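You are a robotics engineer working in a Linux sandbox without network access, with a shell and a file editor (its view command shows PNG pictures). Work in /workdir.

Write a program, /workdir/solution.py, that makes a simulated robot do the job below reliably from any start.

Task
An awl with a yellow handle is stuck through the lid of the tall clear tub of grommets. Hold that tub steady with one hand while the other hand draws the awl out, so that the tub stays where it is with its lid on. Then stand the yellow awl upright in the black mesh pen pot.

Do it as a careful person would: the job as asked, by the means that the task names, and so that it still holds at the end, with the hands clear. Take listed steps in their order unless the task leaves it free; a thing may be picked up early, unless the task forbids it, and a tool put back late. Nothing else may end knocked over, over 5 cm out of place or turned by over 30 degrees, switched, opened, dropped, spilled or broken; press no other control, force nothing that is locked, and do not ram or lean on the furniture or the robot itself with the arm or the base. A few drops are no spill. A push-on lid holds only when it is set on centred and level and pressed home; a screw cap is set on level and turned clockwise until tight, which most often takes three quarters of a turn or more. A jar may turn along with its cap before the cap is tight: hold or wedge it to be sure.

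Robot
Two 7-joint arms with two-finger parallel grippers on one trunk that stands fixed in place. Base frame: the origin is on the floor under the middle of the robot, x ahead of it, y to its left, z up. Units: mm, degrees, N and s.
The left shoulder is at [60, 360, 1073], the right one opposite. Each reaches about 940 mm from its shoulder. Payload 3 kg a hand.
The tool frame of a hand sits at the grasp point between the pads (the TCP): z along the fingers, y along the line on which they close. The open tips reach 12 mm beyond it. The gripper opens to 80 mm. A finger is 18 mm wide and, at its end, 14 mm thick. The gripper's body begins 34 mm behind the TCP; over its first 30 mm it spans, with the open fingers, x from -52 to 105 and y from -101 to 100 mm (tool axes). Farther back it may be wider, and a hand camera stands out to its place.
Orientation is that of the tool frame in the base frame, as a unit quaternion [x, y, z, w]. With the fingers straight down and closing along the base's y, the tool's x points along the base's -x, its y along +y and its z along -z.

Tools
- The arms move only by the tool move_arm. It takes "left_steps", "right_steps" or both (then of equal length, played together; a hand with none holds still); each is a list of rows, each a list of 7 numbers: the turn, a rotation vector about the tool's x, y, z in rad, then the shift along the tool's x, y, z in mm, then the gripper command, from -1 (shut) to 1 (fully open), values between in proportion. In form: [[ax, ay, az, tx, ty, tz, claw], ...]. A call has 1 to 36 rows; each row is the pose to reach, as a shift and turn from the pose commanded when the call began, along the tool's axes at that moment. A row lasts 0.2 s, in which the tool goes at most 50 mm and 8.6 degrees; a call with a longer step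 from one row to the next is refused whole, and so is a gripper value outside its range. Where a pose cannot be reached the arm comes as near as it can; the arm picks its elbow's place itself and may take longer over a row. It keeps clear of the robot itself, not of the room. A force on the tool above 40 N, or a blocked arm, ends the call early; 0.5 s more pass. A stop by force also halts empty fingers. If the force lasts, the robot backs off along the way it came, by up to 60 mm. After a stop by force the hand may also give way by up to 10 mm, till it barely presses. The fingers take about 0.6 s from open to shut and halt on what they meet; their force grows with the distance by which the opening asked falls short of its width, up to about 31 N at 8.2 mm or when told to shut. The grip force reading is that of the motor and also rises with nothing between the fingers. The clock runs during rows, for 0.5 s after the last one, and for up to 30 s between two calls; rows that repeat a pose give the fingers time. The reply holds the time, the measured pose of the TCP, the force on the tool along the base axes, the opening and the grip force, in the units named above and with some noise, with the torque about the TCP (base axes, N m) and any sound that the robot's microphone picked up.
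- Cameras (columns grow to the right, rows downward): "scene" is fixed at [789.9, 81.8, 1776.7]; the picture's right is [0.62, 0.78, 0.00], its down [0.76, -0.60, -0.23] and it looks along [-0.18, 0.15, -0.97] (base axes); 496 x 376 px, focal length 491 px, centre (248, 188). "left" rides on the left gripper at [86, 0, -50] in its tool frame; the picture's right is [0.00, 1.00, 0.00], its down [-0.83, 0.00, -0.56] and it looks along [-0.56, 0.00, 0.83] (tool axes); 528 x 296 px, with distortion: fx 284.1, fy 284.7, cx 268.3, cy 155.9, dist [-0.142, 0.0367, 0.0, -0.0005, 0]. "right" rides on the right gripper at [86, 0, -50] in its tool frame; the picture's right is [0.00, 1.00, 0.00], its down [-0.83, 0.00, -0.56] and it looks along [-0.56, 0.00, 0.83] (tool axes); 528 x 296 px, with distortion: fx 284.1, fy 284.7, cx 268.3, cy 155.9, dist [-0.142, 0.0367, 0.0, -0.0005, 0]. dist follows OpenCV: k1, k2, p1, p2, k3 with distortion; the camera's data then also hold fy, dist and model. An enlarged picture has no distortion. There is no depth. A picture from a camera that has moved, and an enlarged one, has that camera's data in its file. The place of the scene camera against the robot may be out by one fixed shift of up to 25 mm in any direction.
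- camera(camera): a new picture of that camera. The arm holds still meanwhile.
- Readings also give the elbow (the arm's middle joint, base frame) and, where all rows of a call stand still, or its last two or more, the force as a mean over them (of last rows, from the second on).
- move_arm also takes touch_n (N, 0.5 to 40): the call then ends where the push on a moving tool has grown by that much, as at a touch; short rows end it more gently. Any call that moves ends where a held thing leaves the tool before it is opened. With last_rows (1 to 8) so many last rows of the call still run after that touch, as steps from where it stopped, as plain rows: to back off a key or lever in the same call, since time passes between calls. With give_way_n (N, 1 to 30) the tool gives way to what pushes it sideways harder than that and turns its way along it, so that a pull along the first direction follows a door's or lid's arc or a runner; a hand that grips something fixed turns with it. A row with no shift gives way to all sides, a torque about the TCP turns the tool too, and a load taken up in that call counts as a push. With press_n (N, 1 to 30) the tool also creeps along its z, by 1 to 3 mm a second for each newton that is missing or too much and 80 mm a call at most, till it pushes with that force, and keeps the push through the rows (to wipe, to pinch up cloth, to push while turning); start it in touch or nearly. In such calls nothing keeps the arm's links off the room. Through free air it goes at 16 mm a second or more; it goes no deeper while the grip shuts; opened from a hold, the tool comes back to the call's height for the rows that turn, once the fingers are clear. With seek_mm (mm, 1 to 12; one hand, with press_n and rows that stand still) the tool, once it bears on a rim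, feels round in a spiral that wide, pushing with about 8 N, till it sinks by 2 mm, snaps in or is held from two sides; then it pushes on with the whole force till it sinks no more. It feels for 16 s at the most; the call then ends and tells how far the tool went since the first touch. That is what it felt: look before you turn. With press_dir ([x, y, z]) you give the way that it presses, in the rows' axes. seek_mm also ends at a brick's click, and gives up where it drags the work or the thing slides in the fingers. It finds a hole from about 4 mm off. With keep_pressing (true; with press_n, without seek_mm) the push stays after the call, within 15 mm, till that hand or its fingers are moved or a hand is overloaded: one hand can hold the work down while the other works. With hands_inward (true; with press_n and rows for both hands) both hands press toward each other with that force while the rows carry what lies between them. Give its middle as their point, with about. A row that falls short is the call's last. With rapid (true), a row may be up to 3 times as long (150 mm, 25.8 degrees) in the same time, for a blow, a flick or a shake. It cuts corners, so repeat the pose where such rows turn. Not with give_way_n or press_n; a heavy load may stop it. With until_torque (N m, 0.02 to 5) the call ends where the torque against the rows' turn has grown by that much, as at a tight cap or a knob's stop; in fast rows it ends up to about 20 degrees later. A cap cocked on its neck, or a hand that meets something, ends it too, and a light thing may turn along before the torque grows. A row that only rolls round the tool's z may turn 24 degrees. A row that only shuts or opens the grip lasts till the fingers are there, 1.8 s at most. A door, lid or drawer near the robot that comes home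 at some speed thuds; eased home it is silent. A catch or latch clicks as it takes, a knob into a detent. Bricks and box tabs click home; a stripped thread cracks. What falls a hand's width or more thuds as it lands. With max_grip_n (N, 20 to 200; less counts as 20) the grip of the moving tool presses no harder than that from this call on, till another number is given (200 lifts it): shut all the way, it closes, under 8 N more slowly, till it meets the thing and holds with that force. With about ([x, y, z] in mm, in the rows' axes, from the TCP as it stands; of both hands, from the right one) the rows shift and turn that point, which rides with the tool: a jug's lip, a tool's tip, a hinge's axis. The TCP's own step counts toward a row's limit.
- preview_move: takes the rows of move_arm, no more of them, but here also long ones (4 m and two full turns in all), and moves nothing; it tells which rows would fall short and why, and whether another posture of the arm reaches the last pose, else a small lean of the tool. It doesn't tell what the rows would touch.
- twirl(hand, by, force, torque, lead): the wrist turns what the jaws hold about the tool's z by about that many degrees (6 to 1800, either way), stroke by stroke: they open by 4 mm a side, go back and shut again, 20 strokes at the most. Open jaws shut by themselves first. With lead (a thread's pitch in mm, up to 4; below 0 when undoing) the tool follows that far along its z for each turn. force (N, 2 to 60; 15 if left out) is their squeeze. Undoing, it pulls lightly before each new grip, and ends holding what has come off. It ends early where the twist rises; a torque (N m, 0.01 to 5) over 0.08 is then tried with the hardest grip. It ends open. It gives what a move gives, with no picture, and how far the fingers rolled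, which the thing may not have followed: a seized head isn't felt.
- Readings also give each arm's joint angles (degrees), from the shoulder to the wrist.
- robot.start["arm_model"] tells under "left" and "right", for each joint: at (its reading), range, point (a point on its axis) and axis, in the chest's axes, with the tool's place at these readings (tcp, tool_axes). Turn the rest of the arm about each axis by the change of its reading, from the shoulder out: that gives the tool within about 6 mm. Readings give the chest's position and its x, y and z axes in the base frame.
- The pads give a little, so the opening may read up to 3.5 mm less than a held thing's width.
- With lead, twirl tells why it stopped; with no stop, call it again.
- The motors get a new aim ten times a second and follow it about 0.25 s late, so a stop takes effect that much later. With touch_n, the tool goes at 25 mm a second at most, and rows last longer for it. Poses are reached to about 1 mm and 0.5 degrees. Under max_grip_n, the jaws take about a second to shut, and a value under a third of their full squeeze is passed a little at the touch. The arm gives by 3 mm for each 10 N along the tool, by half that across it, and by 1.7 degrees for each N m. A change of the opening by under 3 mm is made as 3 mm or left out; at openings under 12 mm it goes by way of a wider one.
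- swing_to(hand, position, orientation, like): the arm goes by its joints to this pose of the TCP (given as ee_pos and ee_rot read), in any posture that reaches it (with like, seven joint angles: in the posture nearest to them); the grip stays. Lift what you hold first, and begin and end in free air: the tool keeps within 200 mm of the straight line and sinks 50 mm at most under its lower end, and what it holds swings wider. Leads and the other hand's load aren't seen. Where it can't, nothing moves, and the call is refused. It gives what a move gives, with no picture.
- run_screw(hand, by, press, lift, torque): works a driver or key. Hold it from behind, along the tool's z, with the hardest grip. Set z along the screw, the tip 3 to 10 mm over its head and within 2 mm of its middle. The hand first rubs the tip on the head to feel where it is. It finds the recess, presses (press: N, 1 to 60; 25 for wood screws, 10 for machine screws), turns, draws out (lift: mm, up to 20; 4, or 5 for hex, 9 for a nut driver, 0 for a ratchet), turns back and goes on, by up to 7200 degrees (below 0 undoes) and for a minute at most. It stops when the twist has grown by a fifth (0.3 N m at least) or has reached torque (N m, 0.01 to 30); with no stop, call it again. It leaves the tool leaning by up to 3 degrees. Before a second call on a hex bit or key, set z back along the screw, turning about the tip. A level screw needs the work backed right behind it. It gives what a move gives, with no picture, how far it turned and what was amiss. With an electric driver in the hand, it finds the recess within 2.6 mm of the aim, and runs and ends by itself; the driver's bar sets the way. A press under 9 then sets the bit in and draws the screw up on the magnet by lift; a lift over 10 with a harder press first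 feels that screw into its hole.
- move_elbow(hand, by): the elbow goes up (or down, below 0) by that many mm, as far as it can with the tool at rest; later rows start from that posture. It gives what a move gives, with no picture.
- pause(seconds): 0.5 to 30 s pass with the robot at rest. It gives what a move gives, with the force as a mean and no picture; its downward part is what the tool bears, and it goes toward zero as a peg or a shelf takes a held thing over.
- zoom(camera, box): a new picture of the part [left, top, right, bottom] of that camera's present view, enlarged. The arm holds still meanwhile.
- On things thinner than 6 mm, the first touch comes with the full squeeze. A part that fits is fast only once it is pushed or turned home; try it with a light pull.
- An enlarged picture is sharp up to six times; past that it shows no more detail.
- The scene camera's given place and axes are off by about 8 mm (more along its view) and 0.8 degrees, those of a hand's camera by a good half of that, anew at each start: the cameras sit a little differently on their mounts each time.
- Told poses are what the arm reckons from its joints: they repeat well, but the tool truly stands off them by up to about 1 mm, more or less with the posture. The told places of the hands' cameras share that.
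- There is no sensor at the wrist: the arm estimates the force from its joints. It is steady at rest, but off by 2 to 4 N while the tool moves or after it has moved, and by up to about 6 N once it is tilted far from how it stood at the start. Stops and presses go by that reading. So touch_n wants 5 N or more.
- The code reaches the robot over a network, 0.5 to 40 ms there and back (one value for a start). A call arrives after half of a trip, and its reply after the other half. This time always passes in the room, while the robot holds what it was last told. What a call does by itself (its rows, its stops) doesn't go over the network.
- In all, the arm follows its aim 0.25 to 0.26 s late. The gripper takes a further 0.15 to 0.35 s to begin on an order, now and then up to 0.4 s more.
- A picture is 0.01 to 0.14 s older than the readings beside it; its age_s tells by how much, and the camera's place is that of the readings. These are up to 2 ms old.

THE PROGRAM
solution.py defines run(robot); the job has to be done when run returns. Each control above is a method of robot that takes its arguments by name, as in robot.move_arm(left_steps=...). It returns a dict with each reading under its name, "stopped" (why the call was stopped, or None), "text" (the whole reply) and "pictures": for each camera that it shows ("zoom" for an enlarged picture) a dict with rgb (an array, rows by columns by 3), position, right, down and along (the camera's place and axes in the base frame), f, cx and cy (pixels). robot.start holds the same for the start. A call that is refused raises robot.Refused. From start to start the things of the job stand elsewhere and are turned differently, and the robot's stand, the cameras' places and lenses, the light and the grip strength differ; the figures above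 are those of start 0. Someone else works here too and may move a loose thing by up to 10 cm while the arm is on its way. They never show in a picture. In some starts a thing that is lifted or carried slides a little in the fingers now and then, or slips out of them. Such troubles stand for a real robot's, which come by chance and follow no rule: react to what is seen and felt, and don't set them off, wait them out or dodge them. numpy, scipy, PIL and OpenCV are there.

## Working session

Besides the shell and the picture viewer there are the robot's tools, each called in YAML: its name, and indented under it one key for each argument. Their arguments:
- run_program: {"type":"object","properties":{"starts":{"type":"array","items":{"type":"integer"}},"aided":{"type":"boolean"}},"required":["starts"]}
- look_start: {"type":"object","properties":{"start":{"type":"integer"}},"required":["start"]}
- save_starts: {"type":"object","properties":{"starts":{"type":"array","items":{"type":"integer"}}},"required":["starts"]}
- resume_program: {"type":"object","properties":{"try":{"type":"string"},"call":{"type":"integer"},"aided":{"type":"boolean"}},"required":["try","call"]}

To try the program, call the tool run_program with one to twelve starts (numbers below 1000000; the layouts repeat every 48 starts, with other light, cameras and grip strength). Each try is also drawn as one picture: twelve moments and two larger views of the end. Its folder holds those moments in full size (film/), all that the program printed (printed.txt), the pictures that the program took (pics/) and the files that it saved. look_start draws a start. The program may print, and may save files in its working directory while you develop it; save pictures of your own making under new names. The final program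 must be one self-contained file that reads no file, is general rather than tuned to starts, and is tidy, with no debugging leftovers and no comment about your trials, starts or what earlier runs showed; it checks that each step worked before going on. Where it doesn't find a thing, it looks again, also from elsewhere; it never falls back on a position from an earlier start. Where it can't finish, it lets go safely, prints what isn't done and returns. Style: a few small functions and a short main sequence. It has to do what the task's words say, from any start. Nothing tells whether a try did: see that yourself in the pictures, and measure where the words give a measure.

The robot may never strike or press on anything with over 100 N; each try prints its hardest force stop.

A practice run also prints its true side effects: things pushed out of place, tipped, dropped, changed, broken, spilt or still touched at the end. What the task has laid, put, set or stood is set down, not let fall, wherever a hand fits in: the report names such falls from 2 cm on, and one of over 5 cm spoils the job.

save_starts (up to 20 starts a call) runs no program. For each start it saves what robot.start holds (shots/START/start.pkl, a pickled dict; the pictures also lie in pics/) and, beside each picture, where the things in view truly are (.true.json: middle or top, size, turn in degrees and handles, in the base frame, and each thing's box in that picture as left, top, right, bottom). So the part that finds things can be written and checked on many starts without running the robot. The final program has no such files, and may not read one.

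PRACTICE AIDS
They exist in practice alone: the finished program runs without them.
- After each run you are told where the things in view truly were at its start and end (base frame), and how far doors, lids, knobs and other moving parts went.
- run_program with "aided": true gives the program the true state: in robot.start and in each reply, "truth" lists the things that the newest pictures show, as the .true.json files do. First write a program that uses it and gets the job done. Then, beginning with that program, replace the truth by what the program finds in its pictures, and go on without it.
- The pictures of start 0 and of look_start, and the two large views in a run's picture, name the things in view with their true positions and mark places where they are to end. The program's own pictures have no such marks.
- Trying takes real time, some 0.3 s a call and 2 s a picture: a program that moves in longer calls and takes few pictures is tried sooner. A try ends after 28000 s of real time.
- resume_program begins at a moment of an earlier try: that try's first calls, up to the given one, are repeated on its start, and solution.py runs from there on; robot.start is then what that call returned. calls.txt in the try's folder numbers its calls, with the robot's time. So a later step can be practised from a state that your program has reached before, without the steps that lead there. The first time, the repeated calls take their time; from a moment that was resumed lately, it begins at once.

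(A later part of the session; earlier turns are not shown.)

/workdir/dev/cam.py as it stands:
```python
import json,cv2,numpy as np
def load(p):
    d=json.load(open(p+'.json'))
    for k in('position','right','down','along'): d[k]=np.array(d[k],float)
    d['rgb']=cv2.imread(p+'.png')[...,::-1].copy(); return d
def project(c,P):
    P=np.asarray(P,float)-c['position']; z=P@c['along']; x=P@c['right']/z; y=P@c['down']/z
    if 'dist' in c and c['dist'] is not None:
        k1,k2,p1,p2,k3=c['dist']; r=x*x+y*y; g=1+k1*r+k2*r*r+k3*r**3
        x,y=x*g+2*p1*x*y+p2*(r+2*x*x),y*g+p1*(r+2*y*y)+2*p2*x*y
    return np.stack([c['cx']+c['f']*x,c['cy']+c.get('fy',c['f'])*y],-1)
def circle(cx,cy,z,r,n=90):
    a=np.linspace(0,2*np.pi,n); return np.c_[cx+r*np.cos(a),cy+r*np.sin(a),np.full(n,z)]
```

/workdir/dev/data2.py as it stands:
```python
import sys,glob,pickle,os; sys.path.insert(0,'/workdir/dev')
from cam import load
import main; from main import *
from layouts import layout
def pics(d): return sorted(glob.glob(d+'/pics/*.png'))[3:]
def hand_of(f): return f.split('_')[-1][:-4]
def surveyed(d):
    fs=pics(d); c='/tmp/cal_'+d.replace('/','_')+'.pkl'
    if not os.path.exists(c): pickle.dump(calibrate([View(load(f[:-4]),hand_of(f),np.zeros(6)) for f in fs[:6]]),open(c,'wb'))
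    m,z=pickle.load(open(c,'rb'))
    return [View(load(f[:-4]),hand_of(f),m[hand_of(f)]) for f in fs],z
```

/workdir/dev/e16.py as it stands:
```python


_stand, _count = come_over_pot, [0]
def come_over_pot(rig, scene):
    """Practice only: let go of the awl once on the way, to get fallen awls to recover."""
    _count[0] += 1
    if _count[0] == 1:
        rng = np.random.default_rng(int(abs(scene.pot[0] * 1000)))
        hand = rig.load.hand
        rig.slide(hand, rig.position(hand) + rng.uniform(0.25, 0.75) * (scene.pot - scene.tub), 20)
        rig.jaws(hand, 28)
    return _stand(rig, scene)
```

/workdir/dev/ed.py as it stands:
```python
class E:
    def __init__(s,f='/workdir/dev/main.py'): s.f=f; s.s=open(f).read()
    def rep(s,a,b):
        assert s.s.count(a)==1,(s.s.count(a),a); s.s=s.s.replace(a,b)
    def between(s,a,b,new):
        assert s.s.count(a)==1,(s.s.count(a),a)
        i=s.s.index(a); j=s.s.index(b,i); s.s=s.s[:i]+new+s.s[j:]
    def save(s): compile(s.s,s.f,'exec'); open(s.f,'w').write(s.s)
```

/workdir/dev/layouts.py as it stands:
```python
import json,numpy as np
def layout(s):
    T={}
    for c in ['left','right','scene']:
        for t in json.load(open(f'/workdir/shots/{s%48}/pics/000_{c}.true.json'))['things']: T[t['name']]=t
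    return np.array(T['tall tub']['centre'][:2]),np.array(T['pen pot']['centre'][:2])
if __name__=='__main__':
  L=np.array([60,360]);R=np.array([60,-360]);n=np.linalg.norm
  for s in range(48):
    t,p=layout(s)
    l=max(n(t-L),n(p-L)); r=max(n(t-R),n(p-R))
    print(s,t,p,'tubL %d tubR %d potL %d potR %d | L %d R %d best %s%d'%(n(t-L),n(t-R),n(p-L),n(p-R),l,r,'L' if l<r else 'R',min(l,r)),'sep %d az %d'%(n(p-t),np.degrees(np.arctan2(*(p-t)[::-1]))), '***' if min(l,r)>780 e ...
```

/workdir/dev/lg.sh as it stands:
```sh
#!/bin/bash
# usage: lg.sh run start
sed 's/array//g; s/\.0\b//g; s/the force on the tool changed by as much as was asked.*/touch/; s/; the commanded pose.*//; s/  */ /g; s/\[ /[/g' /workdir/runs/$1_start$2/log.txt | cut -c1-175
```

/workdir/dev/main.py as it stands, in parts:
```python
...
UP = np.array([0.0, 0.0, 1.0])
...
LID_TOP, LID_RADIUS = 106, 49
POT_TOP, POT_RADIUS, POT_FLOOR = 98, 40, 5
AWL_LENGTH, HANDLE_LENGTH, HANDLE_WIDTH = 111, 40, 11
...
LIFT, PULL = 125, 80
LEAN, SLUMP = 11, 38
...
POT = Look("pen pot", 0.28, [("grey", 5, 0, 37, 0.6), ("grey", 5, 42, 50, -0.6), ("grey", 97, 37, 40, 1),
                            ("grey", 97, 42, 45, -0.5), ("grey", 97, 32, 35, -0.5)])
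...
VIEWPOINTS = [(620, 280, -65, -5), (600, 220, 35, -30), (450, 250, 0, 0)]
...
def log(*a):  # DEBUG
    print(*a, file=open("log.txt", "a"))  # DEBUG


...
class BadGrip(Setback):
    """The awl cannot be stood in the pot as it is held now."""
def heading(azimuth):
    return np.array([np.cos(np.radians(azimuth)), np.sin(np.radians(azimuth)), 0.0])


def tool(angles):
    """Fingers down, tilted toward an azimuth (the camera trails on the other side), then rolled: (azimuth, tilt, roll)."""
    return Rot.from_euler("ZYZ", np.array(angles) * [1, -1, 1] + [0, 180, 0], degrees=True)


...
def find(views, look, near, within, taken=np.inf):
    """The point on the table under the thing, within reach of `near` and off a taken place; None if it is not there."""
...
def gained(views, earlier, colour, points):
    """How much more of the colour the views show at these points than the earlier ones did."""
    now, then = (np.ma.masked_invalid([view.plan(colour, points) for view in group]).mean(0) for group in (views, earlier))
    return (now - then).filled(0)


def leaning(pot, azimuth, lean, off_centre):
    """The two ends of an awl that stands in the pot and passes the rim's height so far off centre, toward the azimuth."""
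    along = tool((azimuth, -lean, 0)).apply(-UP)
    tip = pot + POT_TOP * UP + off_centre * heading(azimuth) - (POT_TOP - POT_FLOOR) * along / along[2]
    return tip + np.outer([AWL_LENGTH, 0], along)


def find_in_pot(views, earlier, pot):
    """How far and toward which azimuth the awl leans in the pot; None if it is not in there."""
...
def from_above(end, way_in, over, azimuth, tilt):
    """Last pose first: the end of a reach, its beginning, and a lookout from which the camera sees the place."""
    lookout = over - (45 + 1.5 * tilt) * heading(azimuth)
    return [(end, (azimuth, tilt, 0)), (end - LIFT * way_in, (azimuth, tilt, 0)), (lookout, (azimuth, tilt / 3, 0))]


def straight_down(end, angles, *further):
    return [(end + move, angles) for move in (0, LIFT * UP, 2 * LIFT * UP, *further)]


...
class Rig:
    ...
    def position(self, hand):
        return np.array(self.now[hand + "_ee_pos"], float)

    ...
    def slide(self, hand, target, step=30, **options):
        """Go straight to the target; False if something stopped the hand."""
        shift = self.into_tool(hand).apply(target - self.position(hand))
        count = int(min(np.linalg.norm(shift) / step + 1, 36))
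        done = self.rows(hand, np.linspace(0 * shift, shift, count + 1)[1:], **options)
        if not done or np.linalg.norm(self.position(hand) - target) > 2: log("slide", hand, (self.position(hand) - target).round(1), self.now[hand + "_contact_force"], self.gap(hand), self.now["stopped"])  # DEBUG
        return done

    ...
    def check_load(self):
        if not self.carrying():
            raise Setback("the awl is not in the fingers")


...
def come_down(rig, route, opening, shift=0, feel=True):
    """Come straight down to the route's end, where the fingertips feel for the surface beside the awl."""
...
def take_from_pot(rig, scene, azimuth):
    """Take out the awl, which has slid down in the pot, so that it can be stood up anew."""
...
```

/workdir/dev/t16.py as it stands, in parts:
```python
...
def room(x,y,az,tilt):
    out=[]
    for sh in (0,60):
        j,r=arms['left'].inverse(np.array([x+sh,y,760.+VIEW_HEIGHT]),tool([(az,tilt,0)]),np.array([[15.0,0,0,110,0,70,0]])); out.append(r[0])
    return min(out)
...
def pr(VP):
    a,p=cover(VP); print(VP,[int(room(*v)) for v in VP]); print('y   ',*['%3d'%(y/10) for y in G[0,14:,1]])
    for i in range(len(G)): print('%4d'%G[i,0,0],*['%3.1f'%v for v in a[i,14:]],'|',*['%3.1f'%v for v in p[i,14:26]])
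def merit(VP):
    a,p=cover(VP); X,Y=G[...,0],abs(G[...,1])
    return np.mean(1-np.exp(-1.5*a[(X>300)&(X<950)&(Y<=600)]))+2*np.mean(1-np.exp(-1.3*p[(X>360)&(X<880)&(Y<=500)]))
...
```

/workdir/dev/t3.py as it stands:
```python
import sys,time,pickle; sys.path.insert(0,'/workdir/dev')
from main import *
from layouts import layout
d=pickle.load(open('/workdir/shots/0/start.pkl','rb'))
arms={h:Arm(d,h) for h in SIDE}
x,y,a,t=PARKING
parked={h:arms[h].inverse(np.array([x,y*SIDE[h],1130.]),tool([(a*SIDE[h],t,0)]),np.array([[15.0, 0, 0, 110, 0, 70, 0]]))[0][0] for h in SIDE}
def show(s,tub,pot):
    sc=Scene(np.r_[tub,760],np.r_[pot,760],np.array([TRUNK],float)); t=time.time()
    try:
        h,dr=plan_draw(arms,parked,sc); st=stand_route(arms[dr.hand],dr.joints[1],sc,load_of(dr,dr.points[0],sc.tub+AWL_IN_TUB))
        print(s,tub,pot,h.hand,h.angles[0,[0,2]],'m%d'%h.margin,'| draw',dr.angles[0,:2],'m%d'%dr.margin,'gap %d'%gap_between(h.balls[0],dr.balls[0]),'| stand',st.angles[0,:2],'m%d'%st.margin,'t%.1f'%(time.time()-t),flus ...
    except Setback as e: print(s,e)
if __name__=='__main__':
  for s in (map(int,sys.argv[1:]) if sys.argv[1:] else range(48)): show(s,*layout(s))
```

```bash
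cd /workdir; cat > dev/t17.py <<'EOF'
import sys; sys.path.insert(0,'/workdir/dev')
from t16 import *
c=[(merit(VIEWPOINTS+[v]),v) for v in itertools.product(range(500,741,40),range(220,521,50),range(-75,76,15),(-30,-20,-10,0,10))]
c.sort(reverse=True); n=0
for m,v in c[:200]:
    r=room(*v)
    if r>15:
        print(round(m,3),v,int(r)); n+=1
        if n==1: b=v
        if n>5: break
pr(VIEWPOINTS+[b])
EOF
cd /tmp; python3 /workdir/dev/t17.py
```

```text
2.584 (660, 220, 0, 0) 52
2.581 (660, 270, 0, 0) 52
2.581 (700, 270, 15, 0) 40
2.581 (700, 220, 15, 0) 37
2.579 (660, 270, 15, 0) 52
2.573 (660, 320, 0, 0) 51
[(620, 280, -65, -5), (600, 220, 35, -30), (450, 250, 0, 0), (660, 220, 0, 0)] [46, 43, 14, 52]
y      0   5  10  15  20  25  30  35  40  45  50  55  60  65
 275 1.0 1.0 1.1 1.1 1.1 1.2 0.9 0.8 0.7 0.7 0.6 0.0 0.0 0.0 | 0.0 0.0 0.0 0.0 0.0 0.0 0.0 0.7 0.0 0.0 0.0 0.0
 325 1.2 1.2 1.2 1.2 2.3 1.0 1.0 0.9 0.8 0.8 0.7 0.6 0.0 0.0 | 0.0 0.0 0.0 0.0 0.0 0.0 0.9 0.8 0.8 0.0 0.0 0.0
 375 1.3 1.3 2.3 2.4 2.3 2.0 1.0 1.0 0.9 0.8 0.7 0.6 0.5 0.0 | 1.1 1.1 0.8 0.9 1.0 1.0 1.0 0.9 0.9 0.7 0.0 0.0
 425 3.4 4.3 4.2 3.4 3.0 3.0 2.0 2.0 2.0 1.9 1.8 1.6 1.4 0.5 | 1.2 0.7 0.8 2.0 2.0 1.0 1.0 1.0 0.9 0.8 0.7 0.0
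 475 5.5 5.4 4.3 4.1 3.0 3.0 3.0 2.0 2.0 2.0 1.8 1.6 0.8 0.6 | 3.1 1.8 2.9 3.0 3.0 3.0 2.0 2.0 2.0 1.8 0.9 0.0
 525 5.5 5.4 5.1 3.6 3.0 3.0 3.0 2.0 2.0 2.0 1.8 0.8 0.7 0.6 | 1.7 3.5 2.9 3.0 3.0 3.0 2.0 2.0 2.0 1.0 0.9 0.7
 575 5.3 5.3 5.1 4.3 4.1 3.0 3.0 2.0 2.0 2.0 0.9 0.8 0.7 0.6 | 3.6 4.3 2.9 3.0 3.0 3.0 3.0 1.0 1.0 0.9 0.8 0.7
 625 7.1 7.1 6.3 6.0 5.1 4.5 4.5 4.0 2.0 1.9 1.8 1.5 1.3 0.5 | 3.4 3.3 4.1 3.6 2.9 3.0 1.9 0.9 0.8 0.8 0.7 0.6
 675 6.9 6.8 6.0 5.8 4.9 4.8 3.9 2.9 1.8 1.7 1.6 1.4 1.2 0.5 | 5.2 4.9 4.9 4.2 2.8 2.8 2.8 2.8 1.7 1.7 1.4 0.5
 725 6.6 5.8 5.7 5.5 5.3 3.1 3.0 2.7 2.7 1.6 1.5 1.3 1.1 1.0 | 3.7 3.6 2.9 2.0 2.0 2.0 2.0 2.0 1.0 0.9 0.8 0.0
 775 6.1 5.4 5.3 5.2 4.0 2.9 2.9 2.6 2.6 1.5 1.3 1.2 1.0 0.9 | 3.4 2.5 1.6 1.9 2.0 2.0 2.0 2.0 2.0 0.8 0.7 0.6
 825 5.4 4.9 4.0 3.9 3.3 3.2 2.8 2.7 2.4 2.3 1.2 1.0 0.9 0.8 | 1.5 1.5 1.5 1.8 1.9 1.9 1.9 1.9 1.8 0.7 0.7 0.6
 875 2.9 2.7 2.7 2.7 2.2 2.2 1.9 1.8 1.8 1.6 1.5 0.6 0.5 0.4 | 1.3 1.3 1.3 1.3 1.6 1.6 1.6 1.6 1.5 0.6 0.6 0.5
 925 1.3 2.4 2.4 1.9 1.9 1.9 1.9 1.6 1.5 1.4 1.3 0.5 0.4 0.4 | 0.0 0.0 0.0 0.0 0.6 0.7 0.7 0.7 0.0 0.0 0.0 0.0
 975 1.1 1.1 1.6 1.6 1.6 1.6 1.6 1.6 1.3 1.2 0.5 0.4 0.4 0.3 | 0.0 0.0 0.0 0.0 0.0 0.6 0.6 0.0 0.0 0.0 0.0 0.0
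```

```bash
cd /workdir; cat > /tmp/ed5.py <<'EOF'
import sys; sys.path.insert(0,'/workdir/dev')
from ed import E
e=E()
e.rep('(620, 280, -65, -5), (600, 220, 35, -30)','(620, 280, -65, -5), (650, 300, 0, 0), (600, 220, 35, -30)')
e.rep('''    scores = gained(views, earlier, "yellow", handles).mean(1)
''','''    scores = np.min([gained([view], earlier, "yellow", handles).mean(1) for view in views], 0)
''')
e.rep('None if it is not in there."""\n    poses','None unless all the views show it in there."""\n    poses')
e.rep('if scores.max() > 0.2 else None','if scores.max() > 0.25 else None')
e.between('def from_above(','def straight_down','''def from_above(end, over, azimuth, tilt):
    """Last pose first: the end of a reach, its beginning, and a lookout from which the camera sees the place."""
    lookout = over - (45 + 1.5 * tilt) * heading(azimuth)
    return [(end, (azimuth, tilt, 0)), (end + LIFT * UP, (azimuth, tilt, 0)), (lookout, (azimuth, tilt / 3, 0))]


''')
e.rep('(LID_TOP + 13) * UP, -UP, tub','(LID_TOP + 13) * UP, tub')
e.rep('''        (end, tip), tilt = leaning(pot, azimuth + 180 * (lean > 0), LEAN, POT_RADIUS - 11), lean + load.slant''','''        tip, tilt = leaning(pot, azimuth + 180 * (lean > 0), LEAN, POT_RADIUS - 12)[1], lean + load.slant''')
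e.rep('from_above(grasp, (tip - end) / AWL_LENGTH, pot','from_above(grasp, pot')
e.rep('''    for facing in (0, 180):
        yield straight_down(pot + 14 * heading(azimuth) + 80 * UP, (azimuth + facing, 0, 0))''','''    for angles in ((azimuth, 12, 0), (azimuth + 180, -12, 0)):
        yield straight_down(pot + 13 * heading(azimuth) + 80 * UP, angles)''')
e.rep('come_down(rig, route, 22, feel=False)','come_down(rig, route, 19, feel=False)')
e.rep('''    if not rig.slide(hand, end + 0.12 * (entry - end), 8, touch_n=8) or rig.slide(hand, end - 0.06 * (entry - end), 1.5, touch_n=5):
        raise BadGrip(''','''    if not rig.slide(hand, end + 15 * UP, 8, touch_n=8) or rig.slide(hand, end - 8 * UP, 1.5, touch_n=5):
        rig.check_load()
        raise BadGrip(''')
e.save()
EOF
python3 /tmp/ed5.py; cp dev/main.py solution.py
cat > dev/t10.py <<'EOF'
import sys; sys.path.insert(0,'/workdir/dev')
from data2 import *
L=[]; main.log=lambda *a: L.append(a)
for d in sys.argv[1:]:
    v,z=surveyed(d); s=int(d.split('start')[-1]); tub,pot=layout(s)
    p=find(v[-2:],POT,np.r_[pot,z],120)
    if p is None: continue
    p=find(v[-2:],POT,p,12); r=find_in_pot(v[-2:],v[:6],p); print(d[-11:],r,L[-1][2])
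EOF
cd /tmp; python3 /workdir/dev/t10.py /workdir/runs/035_* /workdir/runs/037_*
```

```text
035_start10 (29, 256) [0.36 0.41 0.45 0.5  0.29]
035_start11 (20, 300) [0.47 0.54 0.58 0.52 0.32]
035_start14 (20, 312) [0.47 0.48 0.52 0.38 0.17]
035_start21 None [0.05 0.05 0.05 0.04 0.04]
035_start32 (20, 324) [0.57 0.63 0.65 0.55 0.3 ]
035_start37 (13, 296) [0.57 0.6  0.6  0.45 0.23]
035_start38 (20, 268) [0.33 0.37 0.39 0.37 0.24]
035_start40 (20, 312) [0.45 0.49 0.55 0.48 0.29]
035_start41 (20, 272) [0.38 0.44 0.44 0.4  0.25]
035_start42 (29, 240) [0.33 0.4  0.49 0.6  0.39]
035_start43 (29, 312) [0.3  0.34 0.36 0.43 0.31]
/035_start8 (29, 224) [0.3  0.34 0.38 0.5  0.37]
/037_start0 (20, 144) [0.29 0.37 0.43 0.38 0.22]
/037_start2 None [0.12 0.12 0.11 0.07 0.05]
037_start21 (20, 88) [0.51 0.5  0.57 0.53 0.34]
/037_start3 (20, 348) [0.52 0.57 0.61 0.48 0.27]
037_start33 (20, 272) [0.48 0.52 0.55 0.48 0.29]
037_start36 (20, 244) [0.54 0.57 0.59 0.58 0.38]
037_start44 (20, 352) [0.39 0.44 0.46 0.38 0.2 ]
037_start45 (29, 256) [0.51 0.54 0.59 0.62 0.4 ]
037_start46 (20, 104) [0.38 0.44 0.49 0.44 0.26]
037_start47 (20, 256) [0.46 0.54 0.58 0.55 0.35]
/037_start5 (13, 272) [0.67 0.69 0.68 0.59 0.36]
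/037_start9 (29, 180) [0.39 0.44 0.46 0.53 0.32]
```

```bash
cd /workdir; cat > dev/t10.py <<'EOF'
import sys; sys.path.insert(0,'/workdir/dev')
from data2 import *
L=[]; main.log=lambda *a: L.append(a)
def test(name,views,first,p):
    p=find(views,POT,p,120)
    if p is None: return
    p=find(views,POT,p,12); out=[]
    for dist in ([2,5,8,11,14],[2,6,10,14,18,22]):
      r=[]
      for lean,offs in ((13,(30,33)),(29,(30,33)),(38,(34,37))):
        ends=np.array([leaning(p,a,lean,o) for a in range(0,360,3) for o in offs])
        pts=ends[:,:1]+(ends[:,1:]-ends[:,:1])*np.array(dist)[:,None]/AWL_LENGTH
        r.append(np.min([gained([v],first,'yellow',pts).mean(1) for v in views],0).max())
      out.append(np.round(r,2))
    print(name,*out)
for d in sys.argv[1:]:
    v,z=surveyed(d); s=int(d.split('start')[-1]); tub,pot=layout(s)
    test(d[-11:],v[-2:],v[:6],np.r_[pot,z])
    if d.endswith('037_start2'):
        k=[i for i in range(6,len(v)-1) if all(w.position[2]>1170 and w.hand=='right' for w in v[i:i+2]) and np.linalg.norm(v[i].position-v[i+1].position)>200]
        for i in k[:5]: test('  slumped?',v[i:i+2],v[:6],np.r_[pot,z])
EOF
cd /tmp; python3 /workdir/dev/t10.py /workdir/runs/035_* /workdir/runs/037_*
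```

```text
035_start10 [0.6 0.6 0.6] [0.56 0.58 0.52]
035_start11 [0.65 0.68 0.65] [0.67 0.64 0.55]
035_start14 [0.54 0.55 0.51] [0.54 0.52 0.41]
035_start21 [0.05 0.06 0.09] [0.05 0.07 0.07]
035_start32 [0.61 0.68 0.63] [0.64 0.65 0.57]
035_start37 [0.59 0.61 0.61] [0.6  0.62 0.47]
035_start38 [0.54 0.52 0.47] [0.51 0.48 0.39]
035_start40 [0.65 0.62 0.61] [0.62 0.6  0.52]
035_start41 [0.61 0.58 0.53] [0.55 0.52 0.4 ]
035_start42 [0.55 0.6  0.65] [0.53 0.61 0.6 ]
035_start43 [0.53 0.55 0.56] [0.47 0.47 0.44]
/035_start8 [0.52 0.62 0.65] [0.52 0.64 0.54]
/037_start0 [0.25 0.51 0.49] [0.24 0.49 0.4 ]
/037_start2 [0.14 0.16 0.14] [0.13 0.12 0.09]
  slumped? [0.14 0.15 0.14] [0.13 0.12 0.08]
  slumped? [0.14 0.44 0.68] [0.26 0.51 0.7 ]
  slumped? [0.14 0.45 0.72] [0.28 0.55 0.72]
  slumped? [0.15 0.45 0.73] [0.26 0.55 0.73]
  slumped? [0.15 0.47 0.72] [0.26 0.56 0.74]
037_start21 [0.44 0.64 0.58] [0.49 0.62 0.53]
/037_start3 [0.6  0.62 0.64] [0.63 0.62 0.52]
037_start33 [0.63 0.65 0.56] [0.64 0.61 0.5 ]
037_start36 [0.55 0.67 0.68] [0.6  0.65 0.64]
037_start44 [0.55 0.56 0.51] [0.54 0.54 0.39]
037_start45 [0.63 0.65 0.65] [0.65 0.64 0.65]
037_start46 [0.38 0.58 0.53] [0.44 0.55 0.46]
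037_start47 [0.59 0.62 0.61] [0.63 0.61 0.57]
/037_start5 [0.74 0.73 0.76] [0.76 0.73 0.67]
/037_start9 [0.62 0.64 0.59] [0.61 0.61 0.57]
```

```bash
cd /workdir; cat > /tmp/ed6.py <<'EOF'
import sys; sys.path.insert(0,'/workdir/dev')
from ed import E
e=E()
e.between('def find_in_pot(','def find_fallen','''def find_in_pot(views, earlier, pot):
    """Whether the awl's handle stands above the rim, and on which side; None unless all views show it in the pot."""
    fits = []
    for azimuth, (lean, off_centre, start) in itertools.product(range(0, 360, 4), ((LEAN, 30, 3), (20, 33, 3), (SLUMP, 36, 17))):
        end, tip = leaning(pot, azimuth, lean, off_centre)
        part = end + np.outer(np.arange(start, start + 20, 3) / AWL_LENGTH, tip - end)
        fits.append((min(gained([view], earlier, "yellow", part[None]).mean() for view in views), lean < SLUMP, azimuth))
    score, upright, azimuth = max(fits)
    log("in pot", upright, azimuth, round(max(f[0] for f in fits if f[1]), 2), round(max(f[0] for f in fits if not f[1]), 2))  # DEBUG
    return (upright, azimuth) if score > 0.25 else None


''')
e.rep('''    """How far and toward which azimuth the awl leans in the pot; None if it is not seen in there."""''','''    """Look from two sides whether the awl is upright in the pot, and where it leans; None if it is not seen in there."""''')
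e.rep('''    elif in_pot[0] == SLUMP:
        take_from_pot(rig, rig.scene, in_pot[1])
    else:
        return True
''','''    elif in_pot[0]:
        return True
    else:
        take_from_pot(rig, rig.scene, in_pot[1])
''')
e.save()
EOF
python3 /tmp/ed6.py; cp dev/main.py solution.py; cat > dev/t10.py <<'EOF'
import sys,time; sys.path.insert(0,'/workdir/dev')
from data2 import *
L=[]; main.log=lambda *a: L.append(a)
def test(name,views,first,p):
    p=find(views,POT,p,120)
    if p is None: return
    p=find(views,POT,p,12); t=time.time(); r=find_in_pot(views,first,p); print(name,r,L[-1][3:],'%.1fs'%(time.time()-t))
for d in sys.argv[1:]:
    v,z=surveyed(d); s=int(d.split('start')[-1]); tub,pot=layout(s)
    test(d[-11:],v[-2:],v[:6],np.r_[pot,z])
    if d.endswith('037_start2'):
        k=[i for i in range(6,len(v)-1) if all(w.position[2]>1170 and w.hand=='right' for w in v[i:i+2]) and np.linalg.norm(v[i].position-v[i+1].position)>200]
        for i in k[1:4]: test('  slumped?',v[i:i+2],v[:6],np.r_[pot,z])
EOF
cd /tmp; python3 /workdir/dev/t10.py /workdir/runs/035_* /workdir/runs/037_* | sed 's/np.float[0-9]*//g'
```

```text
035_start10 (True, 256) ((0.56), (0.06)) 0.3s
035_start11 (True, 296) ((0.67), (0.12)) 0.2s
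035_start14 (True, 308) ((0.55), (0.01)) 0.2s
035_start21 None ((0.05), (-0.0)) 0.2s
035_start32 (True, 320) ((0.64), (0.14)) 0.2s
035_start37 (True, 292) ((0.6), (0.03)) 0.2s
035_start38 (True, 268) ((0.51), (0.12)) 0.2s
035_start40 (True, 308) ((0.63), (0.12)) 0.2s
035_start41 (True, 272) ((0.54), (0.1)) 0.3s
035_start42 (True, 244) ((0.56), (0.19)) 0.2s
035_start43 (True, 304) ((0.47), (0.18)) 0.2s
/035_start8 (True, 232) ((0.5), (0.16)) 0.2s
/037_start0 (True, 144) ((0.36), (0.07)) 0.4s
/037_start2 None ((0.13), (-0.0)) 0.3s
  slumped? (False, 320) ((0.27), (0.73)) 0.3s
  slumped? (False, 324) ((0.27), (0.75)) 0.2s
  slumped? (False, 324) ((0.27), (0.74)) 0.2s
037_start21 (True, 88) ((0.51), (0.22)) 0.2s
/037_start3 (True, 348) ((0.63), (0.08)) 0.2s
037_start33 (True, 268) ((0.62), (0.17)) 0.2s
037_start36 (True, 240) ((0.61), (0.25)) 0.2s
037_start44 (True, 352) ((0.51), (0.05)) 0.2s
037_start45 (True, 256) ((0.65), (0.24)) 0.2s
037_start46 (True, 108) ((0.46), (0.12)) 0.2s
037_start47 (True, 260) ((0.63), (0.23)) 0.5s
/037_start5 (True, 280) ((0.77), (0.14)) 0.2s
/037_start9 (True, 188) ((0.61), (0.19)) 0.2s
```

```bash
cd /workdir; cat dev/main.py dev/e16.py > solution.py
cat > dev/rec.sh <<'EOF'
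#!/bin/bash
# usage: rec.sh run  -> one line of recovery events per start
for d in /workdir/runs/$1_start*; do s=${d##*start}; echo -n "$s: "; /workdir/dev/lg.sh $1 $s | grep "^fallen\|^pick\|^rake\|^slumped\|^lay\|^SETBACK\|stood\|^in pot True\|left the tool" | grep -v "^SETBACK.*left the tool" | sed 's/^fallen.*\] \([0-9]*\) \([0-9.]*\) [0-9.]* middle \[\([-0-9]*\)\. \([-0-9]*\).*/@\3,\4\/\1/; s/^\(pick\|rake\|slumped\|lay\) \(.\)[a-z]* \[.*\] \[\([-0-9]*\)\. \([-0-9]*\).*\] \(.*\)/\1-\2(\3,\4)/; s/.*left the tool.*/LOST/; s/^SETBACK [0-9.]* \(the .\{0,28\}\).*/!\1/; s/trace stood.*\], \([0-9]*\)) \[.*/stood\1/; s/^in pot True.*/OK/' | uniq | tr '\n' ' ' | cut -c1-${2:-420}; echo; done
EOF
chmod +x dev/rec.sh; dev/rec.sh 037 | grep LOST
```

```text
2: lay [446. 51. 834.] [180. -55. 0.] 13 @504,44/0 pick-r(180,-45) LOST slumped-l(500,0) !the left hand did not get throug slumped-l(504,0) !the left hand did not get throug slumped-l(504,0) !the left hand did not get throug slumped-l(504,0) !the left hand did not get throug slumped-l(504,0) !the left hand did not get throug slumped-l(504,0) !the left hand did not get throug slumped-l(504,0) LOST slumped-l(500,0) !the l
46: !the pen pot is not to be seen wh @712,210/124 pick-l(-56,-15) LOST !the pen pot is not to be seen wh @831,324/318 rake-l(260,-45) @834,312/330 rake-l(260,-45) !the pen pot is not to be seen wh @814,237/324 rake-l(260,-45) @808,191/324 pick-l(144,-45) !the pen pot is not to be seen wh @796,82/286 pick-l(106,-45) @769,258/282 rake-l(260,-45) !the pen pot is not to be seen wh @758,184/284 pick-l(104,-15) stood12 
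```

run_program:
  starts: [49,52,54,55,60,61,63,64,66,68,70,71]
  aided: true

```text
start 49: the program ran to its end; ended at 468 s after 219 calls; force stops 0; side effects: none; picture: runs/038_start49/film.png
truly, at the start (base frame, mm): tall tub middle [694.0, -200.0, 812.0], turned -90.0 degrees; grommet awl middle [693.0, -200.0, 819.0], turned -70.0 degrees; pen pot middle [570.0, 78.0, 809.0], turned -112.0 degrees; tall tub lid middle [694.0, -200.0, 863.0], turned -90.0 degrees
truly, at the end (base frame, mm): tall tub middle [696.0, -203.0, 812.0], turned -91.0 degrees; grommet awl middle [588.0, 91.0, 818.0], turned 82.0 degrees; pen pot middle [570.0, 78.0, 809.0], turned -112.0 degrees
Looking again, because the awl is not in the fingers.
swing left [ 10.  -1.   8. 111.   0.  70. -82.] [ 31.2  -0.8 -13.1 110.5  -0.2  70.4 -81.7] None
swing left [ 10.  -1.   8. 111.   0.  70. -82.] [ 30.1  -0.8 -12.  110.6  -0.2  70.2 -81.7] None
swing left [ 10.  -1.   8. 111.   0.  70. -82.] [ 2.930e+01 -8.000e-01 -1.130e+01  1.105e+02 -1.000e-01  7.030e+01
 -8.210e+01] None
swing left [ 10.  -1.   8. 111.   0.  70. -82.] [ 3.020e+01 -6.000e-01 -1.210e+01  1.102e+02 -1.000e-01  7.050e+01
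 -8.160e+01] None
swing left [ 10.  -1.   8. 111.   0.  70. -82.] [ 30.3  -0.6 -12.2 110.2   0.   70.6 -81.6] None
Done: the awl stands in the pen pot.

start 52: the program ran to its end; ended at 1258 s after 654 calls; force stops 0; side effects: none; picture: runs/038_start52/film.png
truly, at the start (base frame, mm): tall tub middle [600.0, 31.0, 812.0], turned -90.0 degrees; grommet awl middle [599.0, 31.0, 819.0], turned -70.0 degrees; pen pot middle [577.0, 228.0, 809.0], turned 32.0 degrees; tall tub lid middle [600.0, 31.0, 863.0], turned -90.0 degrees
truly, at the end (base frame, mm): tall tub middle [602.0, 34.0, 812.0], turned -95.0 degrees; grommet awl middle [612.0, 80.0, 765.0], turned 63.0 degrees; pen pot middle [577.0, 228.0, 809.0], turned 32.0 degrees
truly, parts that move: tool case lid turns from 0 (shut) to 105 (open) degrees: -0 at the start, -0 to -0 on the way, -0 at the end
Looking again, because the awl is not in the fingers.
Looking again, because the awl lies where no hand gets at it.
Looking again, because the awl lies where no hand gets at it.
Looking again, because the awl lies where no hand gets at it.
Looking again, because the awl lies where no hand gets at it.
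Looking again, because the awl lies where no hand gets at it.
Looking again, because the awl lies where no hand gets at it.
Looking again, because the awl lies where no hand gets at it.
Looking again, because the awl lies where no hand gets at it.
Looking again, because the awl lies where no hand gets at it.
Looking again, because the awl lies where no hand gets at it.
Looking again, because the awl lies where no hand gets at it.
Looking again, because the awl lies where no hand gets at it.
Looking again, because the awl lies where no hand gets at it.
Looking again, because the awl lies where no hand gets at it.
Looking again, because the awl lies where no hand gets at it.
Looking again, because the awl lies where no hand gets at it.
Looking again, because the awl lies where no hand gets at it.
Looking again, because the awl lies where no hand gets at it.
Looking again, because the awl lies where no hand gets at it.
Looking again, because the awl lies where no hand gets at it.
Looking again, because the awl lies where no hand gets at it.
Looking again, because the awl lies where no hand gets at it.
Looking again, because the awl lies where no hand gets at it.
Not done: the awl is not seen to stand in the pen pot.

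start 54: the program ran to its end; ended at 1894 s after 791 calls; force stops 0; side effects: awl yellow was dropped, not set down; picture: runs/038_start54/film.png
truly, at the start (base frame, mm): tall tub middle [650.0, -263.0, 812.0], turned -90.0 degrees; grommet awl middle [649.0, -263.0, 819.0], turned -70.0 degrees; pen pot middle [486.0, -176.0, 809.0], turned -108.0 degrees; tall tub lid middle [650.0, -263.0, 863.0], turned -90.0 degrees
truly, at the end (base frame, mm): tall tub middle [650.0, -266.0, 812.0], turned -93.0 degrees; grommet awl middle [571.0, -216.0, 765.0], turned -7.0 degrees; pen pot middle [486.0, -176.0, 809.0], turned -108.0 degrees
Looking again, because the awl is not in the fingers.
Looking again, because the awl is not to be seen where it was looked for.
Looking again, because the awl is not to be seen where it was looked for.
Looking again, because the awl is not to be seen where it was looked for.
Looking again, because the awl is not to be seen where it was looked for.
Looking again, because the awl is not to be seen where it was looked for.
Looking again, because the awl is not to be seen where it was looked for.
Looking again, because the awl is not to be seen where it was looked for.
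Looking again, because the awl is not to be seen where it was looked for.
Looking again, because the awl is not to be seen where it was looked for.
Looking again, because the awl is not to be seen where it was looked for.
Looking again, because the awl is not to be seen where it was looked for.
Looking again, because the awl is not to be seen where it was looked for.
Looking again, because the awl is not to be seen where it was looked for.
Looking again, because the awl is not to be seen where it was looked for.
Looking again, because the awl is not to be seen where it was looked for.
Looking again, because the awl is not to be seen where it was looked for.
Looking again, because the awl is not to be seen where it was looked for.
Looking again, because the awl is not to be seen where it was looked for.
Looking again, because the awl is not to be seen where it was looked for.
Looking again, because the awl is not to be seen where it was looked for.
Looking again, because the awl is not to be seen where it was looked for.
Looking again, because the awl is not to be seen where it was looked for.
Looking again, because the awl is not to be seen where it was looked for.
Not done: the awl is not seen to stand in the pen pot.

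start 55: the program ran to its end; ended at 224 s after 113 calls; force stops 0; side effects: none; picture: runs/038_start55/film.png
truly, at the start (base frame, mm): tall tub middle [667.0, -200.0, 812.0], turned -90.0 degrees; grommet awl middle [666.0, -200.0, 819.0], turned -70.0 degrees; pen pot middle [777.0, 66.0, 809.0], turned -109.0 degrees; tall tub lid middle [667.0, -200.0, 863.0], turned -90.0 degrees
truly, at the end (base frame, mm): tall tub middle [667.0, -202.0, 812.0], turned -89.0 degrees; grommet awl middle [778.0, 88.0, 818.0], turned -94.0 degrees; pen pot middle [777.0, 66.0, 809.0], turned -109.0 degrees
Looking again, because the awl is not in the fingers.
Done: the awl stands in the pen pot.

start 60: the program ran to its end; ended at 307 s after 148 calls; force stops 0; side effects: none; picture: runs/038_start60/film.png
truly, at the start (base frame, mm): tall tub middle [700.0, -215.0, 812.0], turned -90.0 degrees; grommet awl middle [699.0, -215.0, 819.0], turned -70.0 degrees; pen pot middle [525.0, 228.0, 809.0], turned -63.0 degrees; tall tub lid middle [700.0, -215.0, 863.0], turned -90.0 degrees
truly, at the end (base frame, mm): tall tub middle [701.0, -217.0, 812.0], turned -88.0 degrees; grommet awl middle [525.0, 206.0, 818.0], turned 102.0 degrees; pen pot middle [525.0, 228.0, 809.0], turned -63.0 degrees
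truly, parts that move: tool case lid turns from 0 (shut) to 105 (open) degrees: -0 at the start, -0 to -0 on the way, -0 at the end
Looking again, because the awl is not in the fingers.
Done: the awl stands in the pen pot.

start 61: the program ran to its end; ended at 1366 s after 705 calls; force stops 0; side effects: none; picture: runs/038_start61/film.png
truly, at the start (base frame, mm): tall tub middle [700.0, 27.0, 812.0], turned -90.0 degrees; grommet awl middle [699.0, 27.0, 819.0], turned -70.0 degrees; pen pot middle [831.0, 226.0, 809.0], turned -14.0 degrees; tall tub lid middle [700.0, 27.0, 863.0], turned -90.0 degrees
truly, at the end (base frame, mm): tall tub middle [701.0, 30.0, 812.0], turned -92.0 degrees; grommet awl middle [792.0, 78.0, 765.0], turned -24.0 degrees; pen pot middle [831.0, 226.0, 809.0], turned -14.0 degrees
Looking again, because the awl is not in the fingers.
Looking again, because the right hand did not get through.
Looking again, because the awl lies where no hand gets at it.
Looking again, because the awl is not to be seen where it was looked for.
Looking again, because the awl lies where no hand gets at it.
Looking again, because the awl lies where no hand gets at it.
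Looking again, because the awl is not to be seen where it was looked for.
Looking again, because the awl lies where no hand gets at it.
Looking again, because the awl lies where no hand gets at it.
Looking again, because the awl is not to be seen where it was looked for.
Looking again, because the awl lies where no hand gets at it.
Looking again, because the awl lies where no hand gets at it.
Looking again, because the awl is not to be seen where it was looked for.
Looking again, because the awl lies where no hand gets at it.
Looking again, because the awl lies where no hand gets at it.
Looking again, because the awl is not to be seen where it was looked for.
Looking again, because the awl lies where no hand gets at it.
Looking again, because the awl lies where no hand gets at it.
Looking again, because the awl is not to be seen where it was looked for.
Looking again, because the awl lies where no hand gets at it.
Looking again, because the awl lies where no hand gets at it.
Looking again, because the awl is not to be seen where it was looked for.
Looking again, because the awl lies where no hand gets at it.
Looking again, because the awl lies where no hand gets at it.
Not done: the awl is not seen to stand in the pen pot.

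start 63: the program ran to its end; ended at 1261 s after 651 calls; force stops 0; side effects: none; picture: runs/038_start63/film.png
truly, at the start (base frame, mm): tall tub middle [544.0, -200.0, 812.0], turned -90.0 degrees; grommet awl middle [543.0, -200.0, 819.0], turned -70.0 degrees; pen pot middle [575.0, -55.0, 809.0], turned -4.0 degrees; tall tub lid middle [544.0, -200.0, 863.0], turned -90.0 degrees
truly, at the end (base frame, mm): tall tub middle [544.0, -200.0, 812.0], turned -93.0 degrees; grommet awl middle [498.0, -146.0, 765.0], turned -7.0 degrees; pen pot middle [575.0, -55.0, 809.0], turned -4.0 degrees
truly, parts that move: tool case lid turns from 0 (shut) to 105 (open) degrees: -0 at the start, -0 to -0 on the way, -0 at the end
Looking again, because the awl is not in the fingers.
Looking again, because the awl lies where no hand gets at it.
Looking again, because the awl lies where no hand gets at it.
Looking again, because the awl lies where no hand gets at it.
Looking again, because the awl lies where no hand gets at it.
Looking again, because the awl lies where no hand gets at it.
Looking again, because the awl lies where no hand gets at it.
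Looking again, because the awl lies where no hand gets at it.
Looking again, because the awl lies where no hand gets at it.
Looking again, because the awl lies where no hand gets at it.
Looking again, because the awl lies where no hand gets at it.
Looking again, because the awl lies where no hand gets at it.
Looking again, because the awl lies where no hand gets at it.
Looking again, because the awl lies where no hand gets at it.
Looking again, because the awl lies where no hand gets at it.
Looking again, because the awl lies where no hand gets at it.
Looking again, because the awl lies where no hand gets at it.
Looking again, because the awl lies where no hand gets at it.
Looking again, because the awl lies where no hand gets at it.
Looking again, because the awl lies where no hand gets at it.
Looking again, because the awl lies where no hand gets at it.
Looking again, because the awl lies where no hand gets at it.
Looking again, because the awl lies where no hand gets at it.
Looking again, because the awl lies where no hand gets at it.
Not done: the awl is not seen to stand in the pen pot.

start 64: the program ran to its end; ended at 1421 s after 693 calls; force stops 0; side effects: none; picture: runs/038_start64/film.png
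truly, at the start (base frame, mm): tall tub middle [600.0, -224.0, 812.0], turned -90.0 degrees; grommet awl middle [599.0, -224.0, 819.0], turned -70.0 degrees; pen pot middle [620.0, 29.0, 809.0], turned 107.0 degrees; tall tub lid middle [600.0, -224.0, 863.0], turned -90.0 degrees; tool case lid middle [825.0, -613.0, 907.0], turned to -0.0 degrees (shut 0.0, open 105.0)
truly, at the end (base frame, mm): tall tub middle [600.0, -227.0, 812.0], turned -88.0 degrees; grommet awl middle [609.0, 5.0, 819.0], turned -151.0 degrees; pen pot middle [620.0, 29.0, 809.0], turned 107.0 degrees
truly, parts that move: tool case lid turns from 0 (shut) to 105 (open) degrees: -0 at the start, -0 to -0 on the way, -0 at the end
Looking again, because the awl is not in the fingers.
Looking again, because the awl is not in the fingers.
Looking again, because the awl lies where no hand gets at it.
Looking again, because the awl lies where no hand gets at it.
Looking again, because the awl lies where no hand gets at it.
Looking again, because the awl lies where no hand gets at it.
Looking again, because the awl lies where no hand gets at it.
Looking again, because the awl lies where no hand gets at it.
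Looking again, because the awl lies where no hand gets at it.
Looking again, because the awl lies where no hand gets at it.
Looking again, because the awl lies where no hand gets at it.
Looking again, because the awl lies where no hand gets at it.
Looking again, because the awl lies where no hand gets at it.
Looking again, because the awl lies where no hand gets at it.
Looking again, because the awl lies where no hand gets at it.
Looking again, because the awl lies where no hand gets at it.
Looking again, because the awl lies where no hand gets at it.
Looking again, because the awl lies where no hand gets at it.
Looking again, because the awl lies where no hand gets at it.
Looking again, because the awl lies where no hand gets at it.
Looking again, because the awl lies where no hand gets at it.
Not done: the awl is not seen to stand in the pen pot.

start 66: the program ran to its end; ended at 1271 s after 652 calls; force stops 0; side effects: none; picture: runs/038_start66/film.png
truly, at the start (base frame, mm): tall tub middle [650.0, 10.0, 812.0], turned -90.0 degrees; grommet awl middle [649.0, 10.0, 819.0], turned -70.0 degrees; pen pot middle [673.0, 199.0, 809.0], turned -21.0 degrees; tall tub lid middle [650.0, 10.0, 863.0], turned -90.0 degrees
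truly, at the end (base frame, mm): tall tub middle [651.0, 11.0, 812.0], turned -92.0 degrees; grommet awl middle [614.0, 65.0, 765.0], turned -56.0 degrees; pen pot middle [673.0, 199.0, 809.0], turned -21.0 degrees
truly, parts that move: tool case lid turns from 0 (shut) to 105 (open) degrees: -0 at the start, -0 to -0 on the way, -0 at the end
Looking again, because the awl is not in the fingers.
Looking again, because the awl lies where no hand gets at it.
Looking again, because the awl lies where no hand gets at it.
Looking again, because the awl lies where no hand gets at it.
Looking again, because the awl lies where no hand gets at it.
Looking again, because the awl lies where no hand gets at it.
Looking again, because the awl lies where no hand gets at it.
Looking again, because the awl lies where no hand gets at it.
Looking again, because the awl lies where no hand gets at it.
Looking again, because the awl lies where no hand gets at it.
Looking again, because the awl lies where no hand gets at it.
Looking again, because the awl lies where no hand gets at it.
Looking again, because the awl lies where no hand gets at it.
Looking again, because the awl lies where no hand gets at it.
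Looking again, because the awl lies where no hand gets at it.
Looking again, because the awl lies where no hand gets at it.
Looking again, because the awl lies where no hand gets at it.
Looking again, because the awl lies where no hand gets at it.
Looking again, because the awl lies where no hand gets at it.
Looking again, because the awl lies where no hand gets at it.
Looking again, because the awl lies where no hand gets at it.
Looking again, because the awl lies where no hand gets at it.
Looking again, because the awl lies where no hand gets at it.
Looking again, because the awl lies where no hand gets at it.
Not done: the awl is not seen to stand in the pen pot.

start 68: the program ran to its end; ended at 238 s after 114 calls; force stops 0; side effects: none; picture: runs/038_start68/film.png
truly, at the start (base frame, mm): tall tub middle [650.0, -204.0, 812.0], turned -90.0 degrees; grommet awl middle [649.0, -204.0, 819.0], turned -70.0 degrees; pen pot middle [499.0, -46.0, 809.0], turned -54.0 degrees; tall tub lid middle [650.0, -204.0, 863.0], turned -90.0 degrees
truly, at the end (base frame, mm): tall tub middle [648.0, -206.0, 812.0], turned -94.0 degrees; grommet awl middle [518.0, -54.0, 818.0], turned -150.0 degrees; pen pot middle [499.0, -46.0, 809.0], turned -54.0 degrees
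Looking again, because the awl is not in the fingers.
Done: the awl stands in the pen pot.

start 70: the program ran to its end; ended at 1191 s after 655 calls; force stops 0; side effects: none; picture: runs/038_start70/film.png
truly, at the start (base frame, mm): tall tub middle [650.0, -8.0, 812.0], turned -90.0 degrees; grommet awl middle [649.0, -8.0, 819.0], turned -70.0 degrees; pen pot middle [741.0, 163.0, 809.0], turned -158.0 degrees; tall tub lid middle [650.0, -8.0, 863.0], turned -90.0 degrees
truly, at the end (base frame, mm): tall tub middle [657.0, 0.0, 812.0], turned -102.0 degrees; grommet awl middle [734.0, 49.0, 765.0], turned -135.0 degrees; pen pot middle [741.0, 163.0, 809.0], turned -158.0 degrees
Looking again, because the awl is not in the fingers.
Looking again, because the awl lies where no hand gets at it.
Looking again, because the awl lies where no hand gets at it.
Looking again, because the awl lies where no hand gets at it.
Looking again, because the awl lies where no hand gets at it.
Looking again, because the awl lies where no hand gets at it.
Looking again, because the awl lies where no hand gets at it.
Looking again, because the awl lies where no hand gets at it.
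Looking again, because the awl lies where no hand gets at it.
Looking again, because the awl lies where no hand gets at it.
Looking again, because the awl lies where no hand gets at it.
Looking again, because the awl lies where no hand gets at it.
Looking again, because the awl lies where no hand gets at it.
Looking again, because the awl lies where no hand gets at it.
Looking again, because the awl lies where no hand gets at it.
Looking again, because the awl lies where no hand gets at it.
Looking again, because the awl lies where no hand gets at it.
Looking again, because the awl lies where no hand gets at it.
Looking again, because the awl lies where no hand gets at it.
Looking again, because the awl lies where no hand gets at it.
Looking again, because the awl lies where no hand gets at it.
Looking again, because the awl lies where no hand gets at it.
Looking again, because the awl lies where no hand gets at it.
Looking again, because the awl lies where no hand gets at it.
Not done: the awl is not seen to stand in the pen pot.

start 71: the program ran to its end; ended at 664 s after 332 calls; force stops 1, the hardest at 40 N; side effects: none; picture: runs/038_start71/film.png
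truly, at the start (base frame, mm): tall tub middle [650.0, -279.0, 812.0], turned -90.0 degrees; grommet awl middle [649.0, -279.0, 819.0], turned -70.0 degrees; pen pot middle [504.0, -93.0, 809.0], turned 155.0 degrees; tall tub lid middle [650.0, -279.0, 863.0], turned -90.0 degrees
truly, at the end (base frame, mm): tall tub middle [646.0, -284.0, 812.0], turned -97.0 degrees; grommet awl middle [470.0, -42.0, 819.0], turned 7.0 degrees; pen pot middle [488.0, -28.0, 809.0], turned 160.0 degrees
Looking again, because the awl is not in the fingers.
Looking again, because the right hand did not get through.
Looking again, because the left hand did not get through.
Looking again, because the awl is not in the fingers.
Looking again, because the awl is not in the fingers.
Looking again, because the awl is not in the fingers.
Done: the awl stands in the pen pot.
```

```bash
cd /workdir; cp dev/main.py solution.py; dev/rec.sh 038 260; for s in 54 61; do dev/lg.sh 038 $s | grep "^find tub" | sed -n 1,6p | tr '\n' ';'; echo; done; dev/lg.sh 038 64 | grep "^in pot\|^find pen pot 12" | tail -4; dev/lg.sh 038 64 | grep "^fallen" | tail -2
```

```text
49: !the awl is not in the fingers No OK @641,-9/252 rake-l(20,-20) OK @652,-9/258 rake-l(20,-20) OK @661,-11/262 rake-l(20,-20) OK @707,-8/240 pick-l(60,-45) stood13 OK 

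52: !the awl is not in the fingers No OK @611,80/152 !the awl lies where no hand gets  OK @611,80/152 !the awl lies where no hand gets  OK @609,81/152 !the awl lies where no hand gets  OK @611,80/152 !the awl lies where no hand gets  OK @610,80/152 !the awl lies w

54: !the awl is not in the fingers No OK !the awl is not to be seen where  OK !the awl is not to be seen where  OK !the awl is not to be seen where  OK !the awl is not to be seen where  OK !the awl is not to be seen where  OK !the awl is not to be seen where  OK !

55: !the awl is not in the fingers No OK @696,-25/312 pick-r(132,-45) stood12 OK 

60: !the awl is not in the fingers No OK @617,75/260 rake-r(300,-45) OK @662,14/266 pick-l(86,-45) stood13 OK 

61: !the awl is not in the fingers No OK !the right hand did not get throu OK @792,76/144 !the awl lies where no hand gets  OK !the awl is not to be seen where  OK @793,77/144 !the awl lies where no hand gets  OK @792,76/144 !the awl lies where no hand gets  OK !t

63: !the awl is not in the fingers No OK @498,-147/84 !the awl lies where no hand gets  OK @498,-147/84 !the awl lies where no hand gets  OK @498,-147/84 !the awl lies where no hand gets  OK @497,-147/82 !the awl lies where no hand gets  OK @498,-148/84 !the awl l

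64: !the awl is not in the fingers No OK @555,-51/346 pick-l(166,-45) OK @621,-21/286 !the awl lies where no hand gets  OK @615,-23/276 !the awl lies where no hand gets  OK @611,-19/272 !the awl lies where no hand gets  OK @617,-21/282 !the awl lies where no hand 

66: !the awl is not in the fingers No OK @615,66/36 !the awl lies where no hand gets  OK @615,67/36 !the awl lies where no hand gets  OK @616,67/38 !the awl lies where no hand gets  OK @616,67/36 !the awl lies where no hand gets  OK @616,67/38 !the awl lies where 

68: !the awl is not in the fingers No OK @569,-47/234 pick-l(54,-45) stood14 OK 

70: !the awl is not in the fingers No OK @738,49/134 !the awl lies where no hand gets  OK @739,48/134 !the awl lies where no hand gets  OK @738,49/134 !the awl lies where no hand gets  OK @740,48/134 !the awl lies where no hand gets  OK @739,48/134 !the awl lies w

71: !the awl is not in the fingers No OK @563,-102/248 pick-r(68,-45) !the right hand did not get throu OK @563,-102/248 rake-r(340,-45) @621,-125/236 pick-l(56,-45) LOST OK @613,-119/238 pick-l(58,-45) @646,406/42 pick-l(-138,-45) OK @630,357/56 pick-l(-124,-45) 

find tub 620 [649. -261. 760.7] 1.46;find tub 120 [607.5 -220.5 760.7] 0.64;find tub 120 [614.5 -221.5 760.7] 0.64;find tub 120 [601.5 -220.5 760.7] 0.63;find tub 120 [608.5 -221.5 760.7] 0.64;find tub 120 [613.5 -220.5 760.7] 0.63;
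find tub 620 [697. 27. 761.3] 1.04;find tub 120 [728. 79. 761.3] 1.02;find tub 120 [785. 80. 761.3] 0.4;find tub 120 [767. 84. 761.3] 0.61;find tub 120 [774. 81. 761.3] 0.51;find tub 120 [782. 81. 761.3] 0.39;
find pen pot 12 [619.5 29.5 761.4] 0.43
in pot True 96 0.09 0.06
find pen pot 12 [619. 29.5 761.4] 0.42
in pot True 92 0.09 0.06
fallen [615.83843791 -7.40591453 766.91470112] 104 0.32 0.21 middle [602. 46. 767.]
fallen [615.51274712 -4.22523392 766.91470112] 106 0.31 0.21 middle [600. 49. 767.]
```

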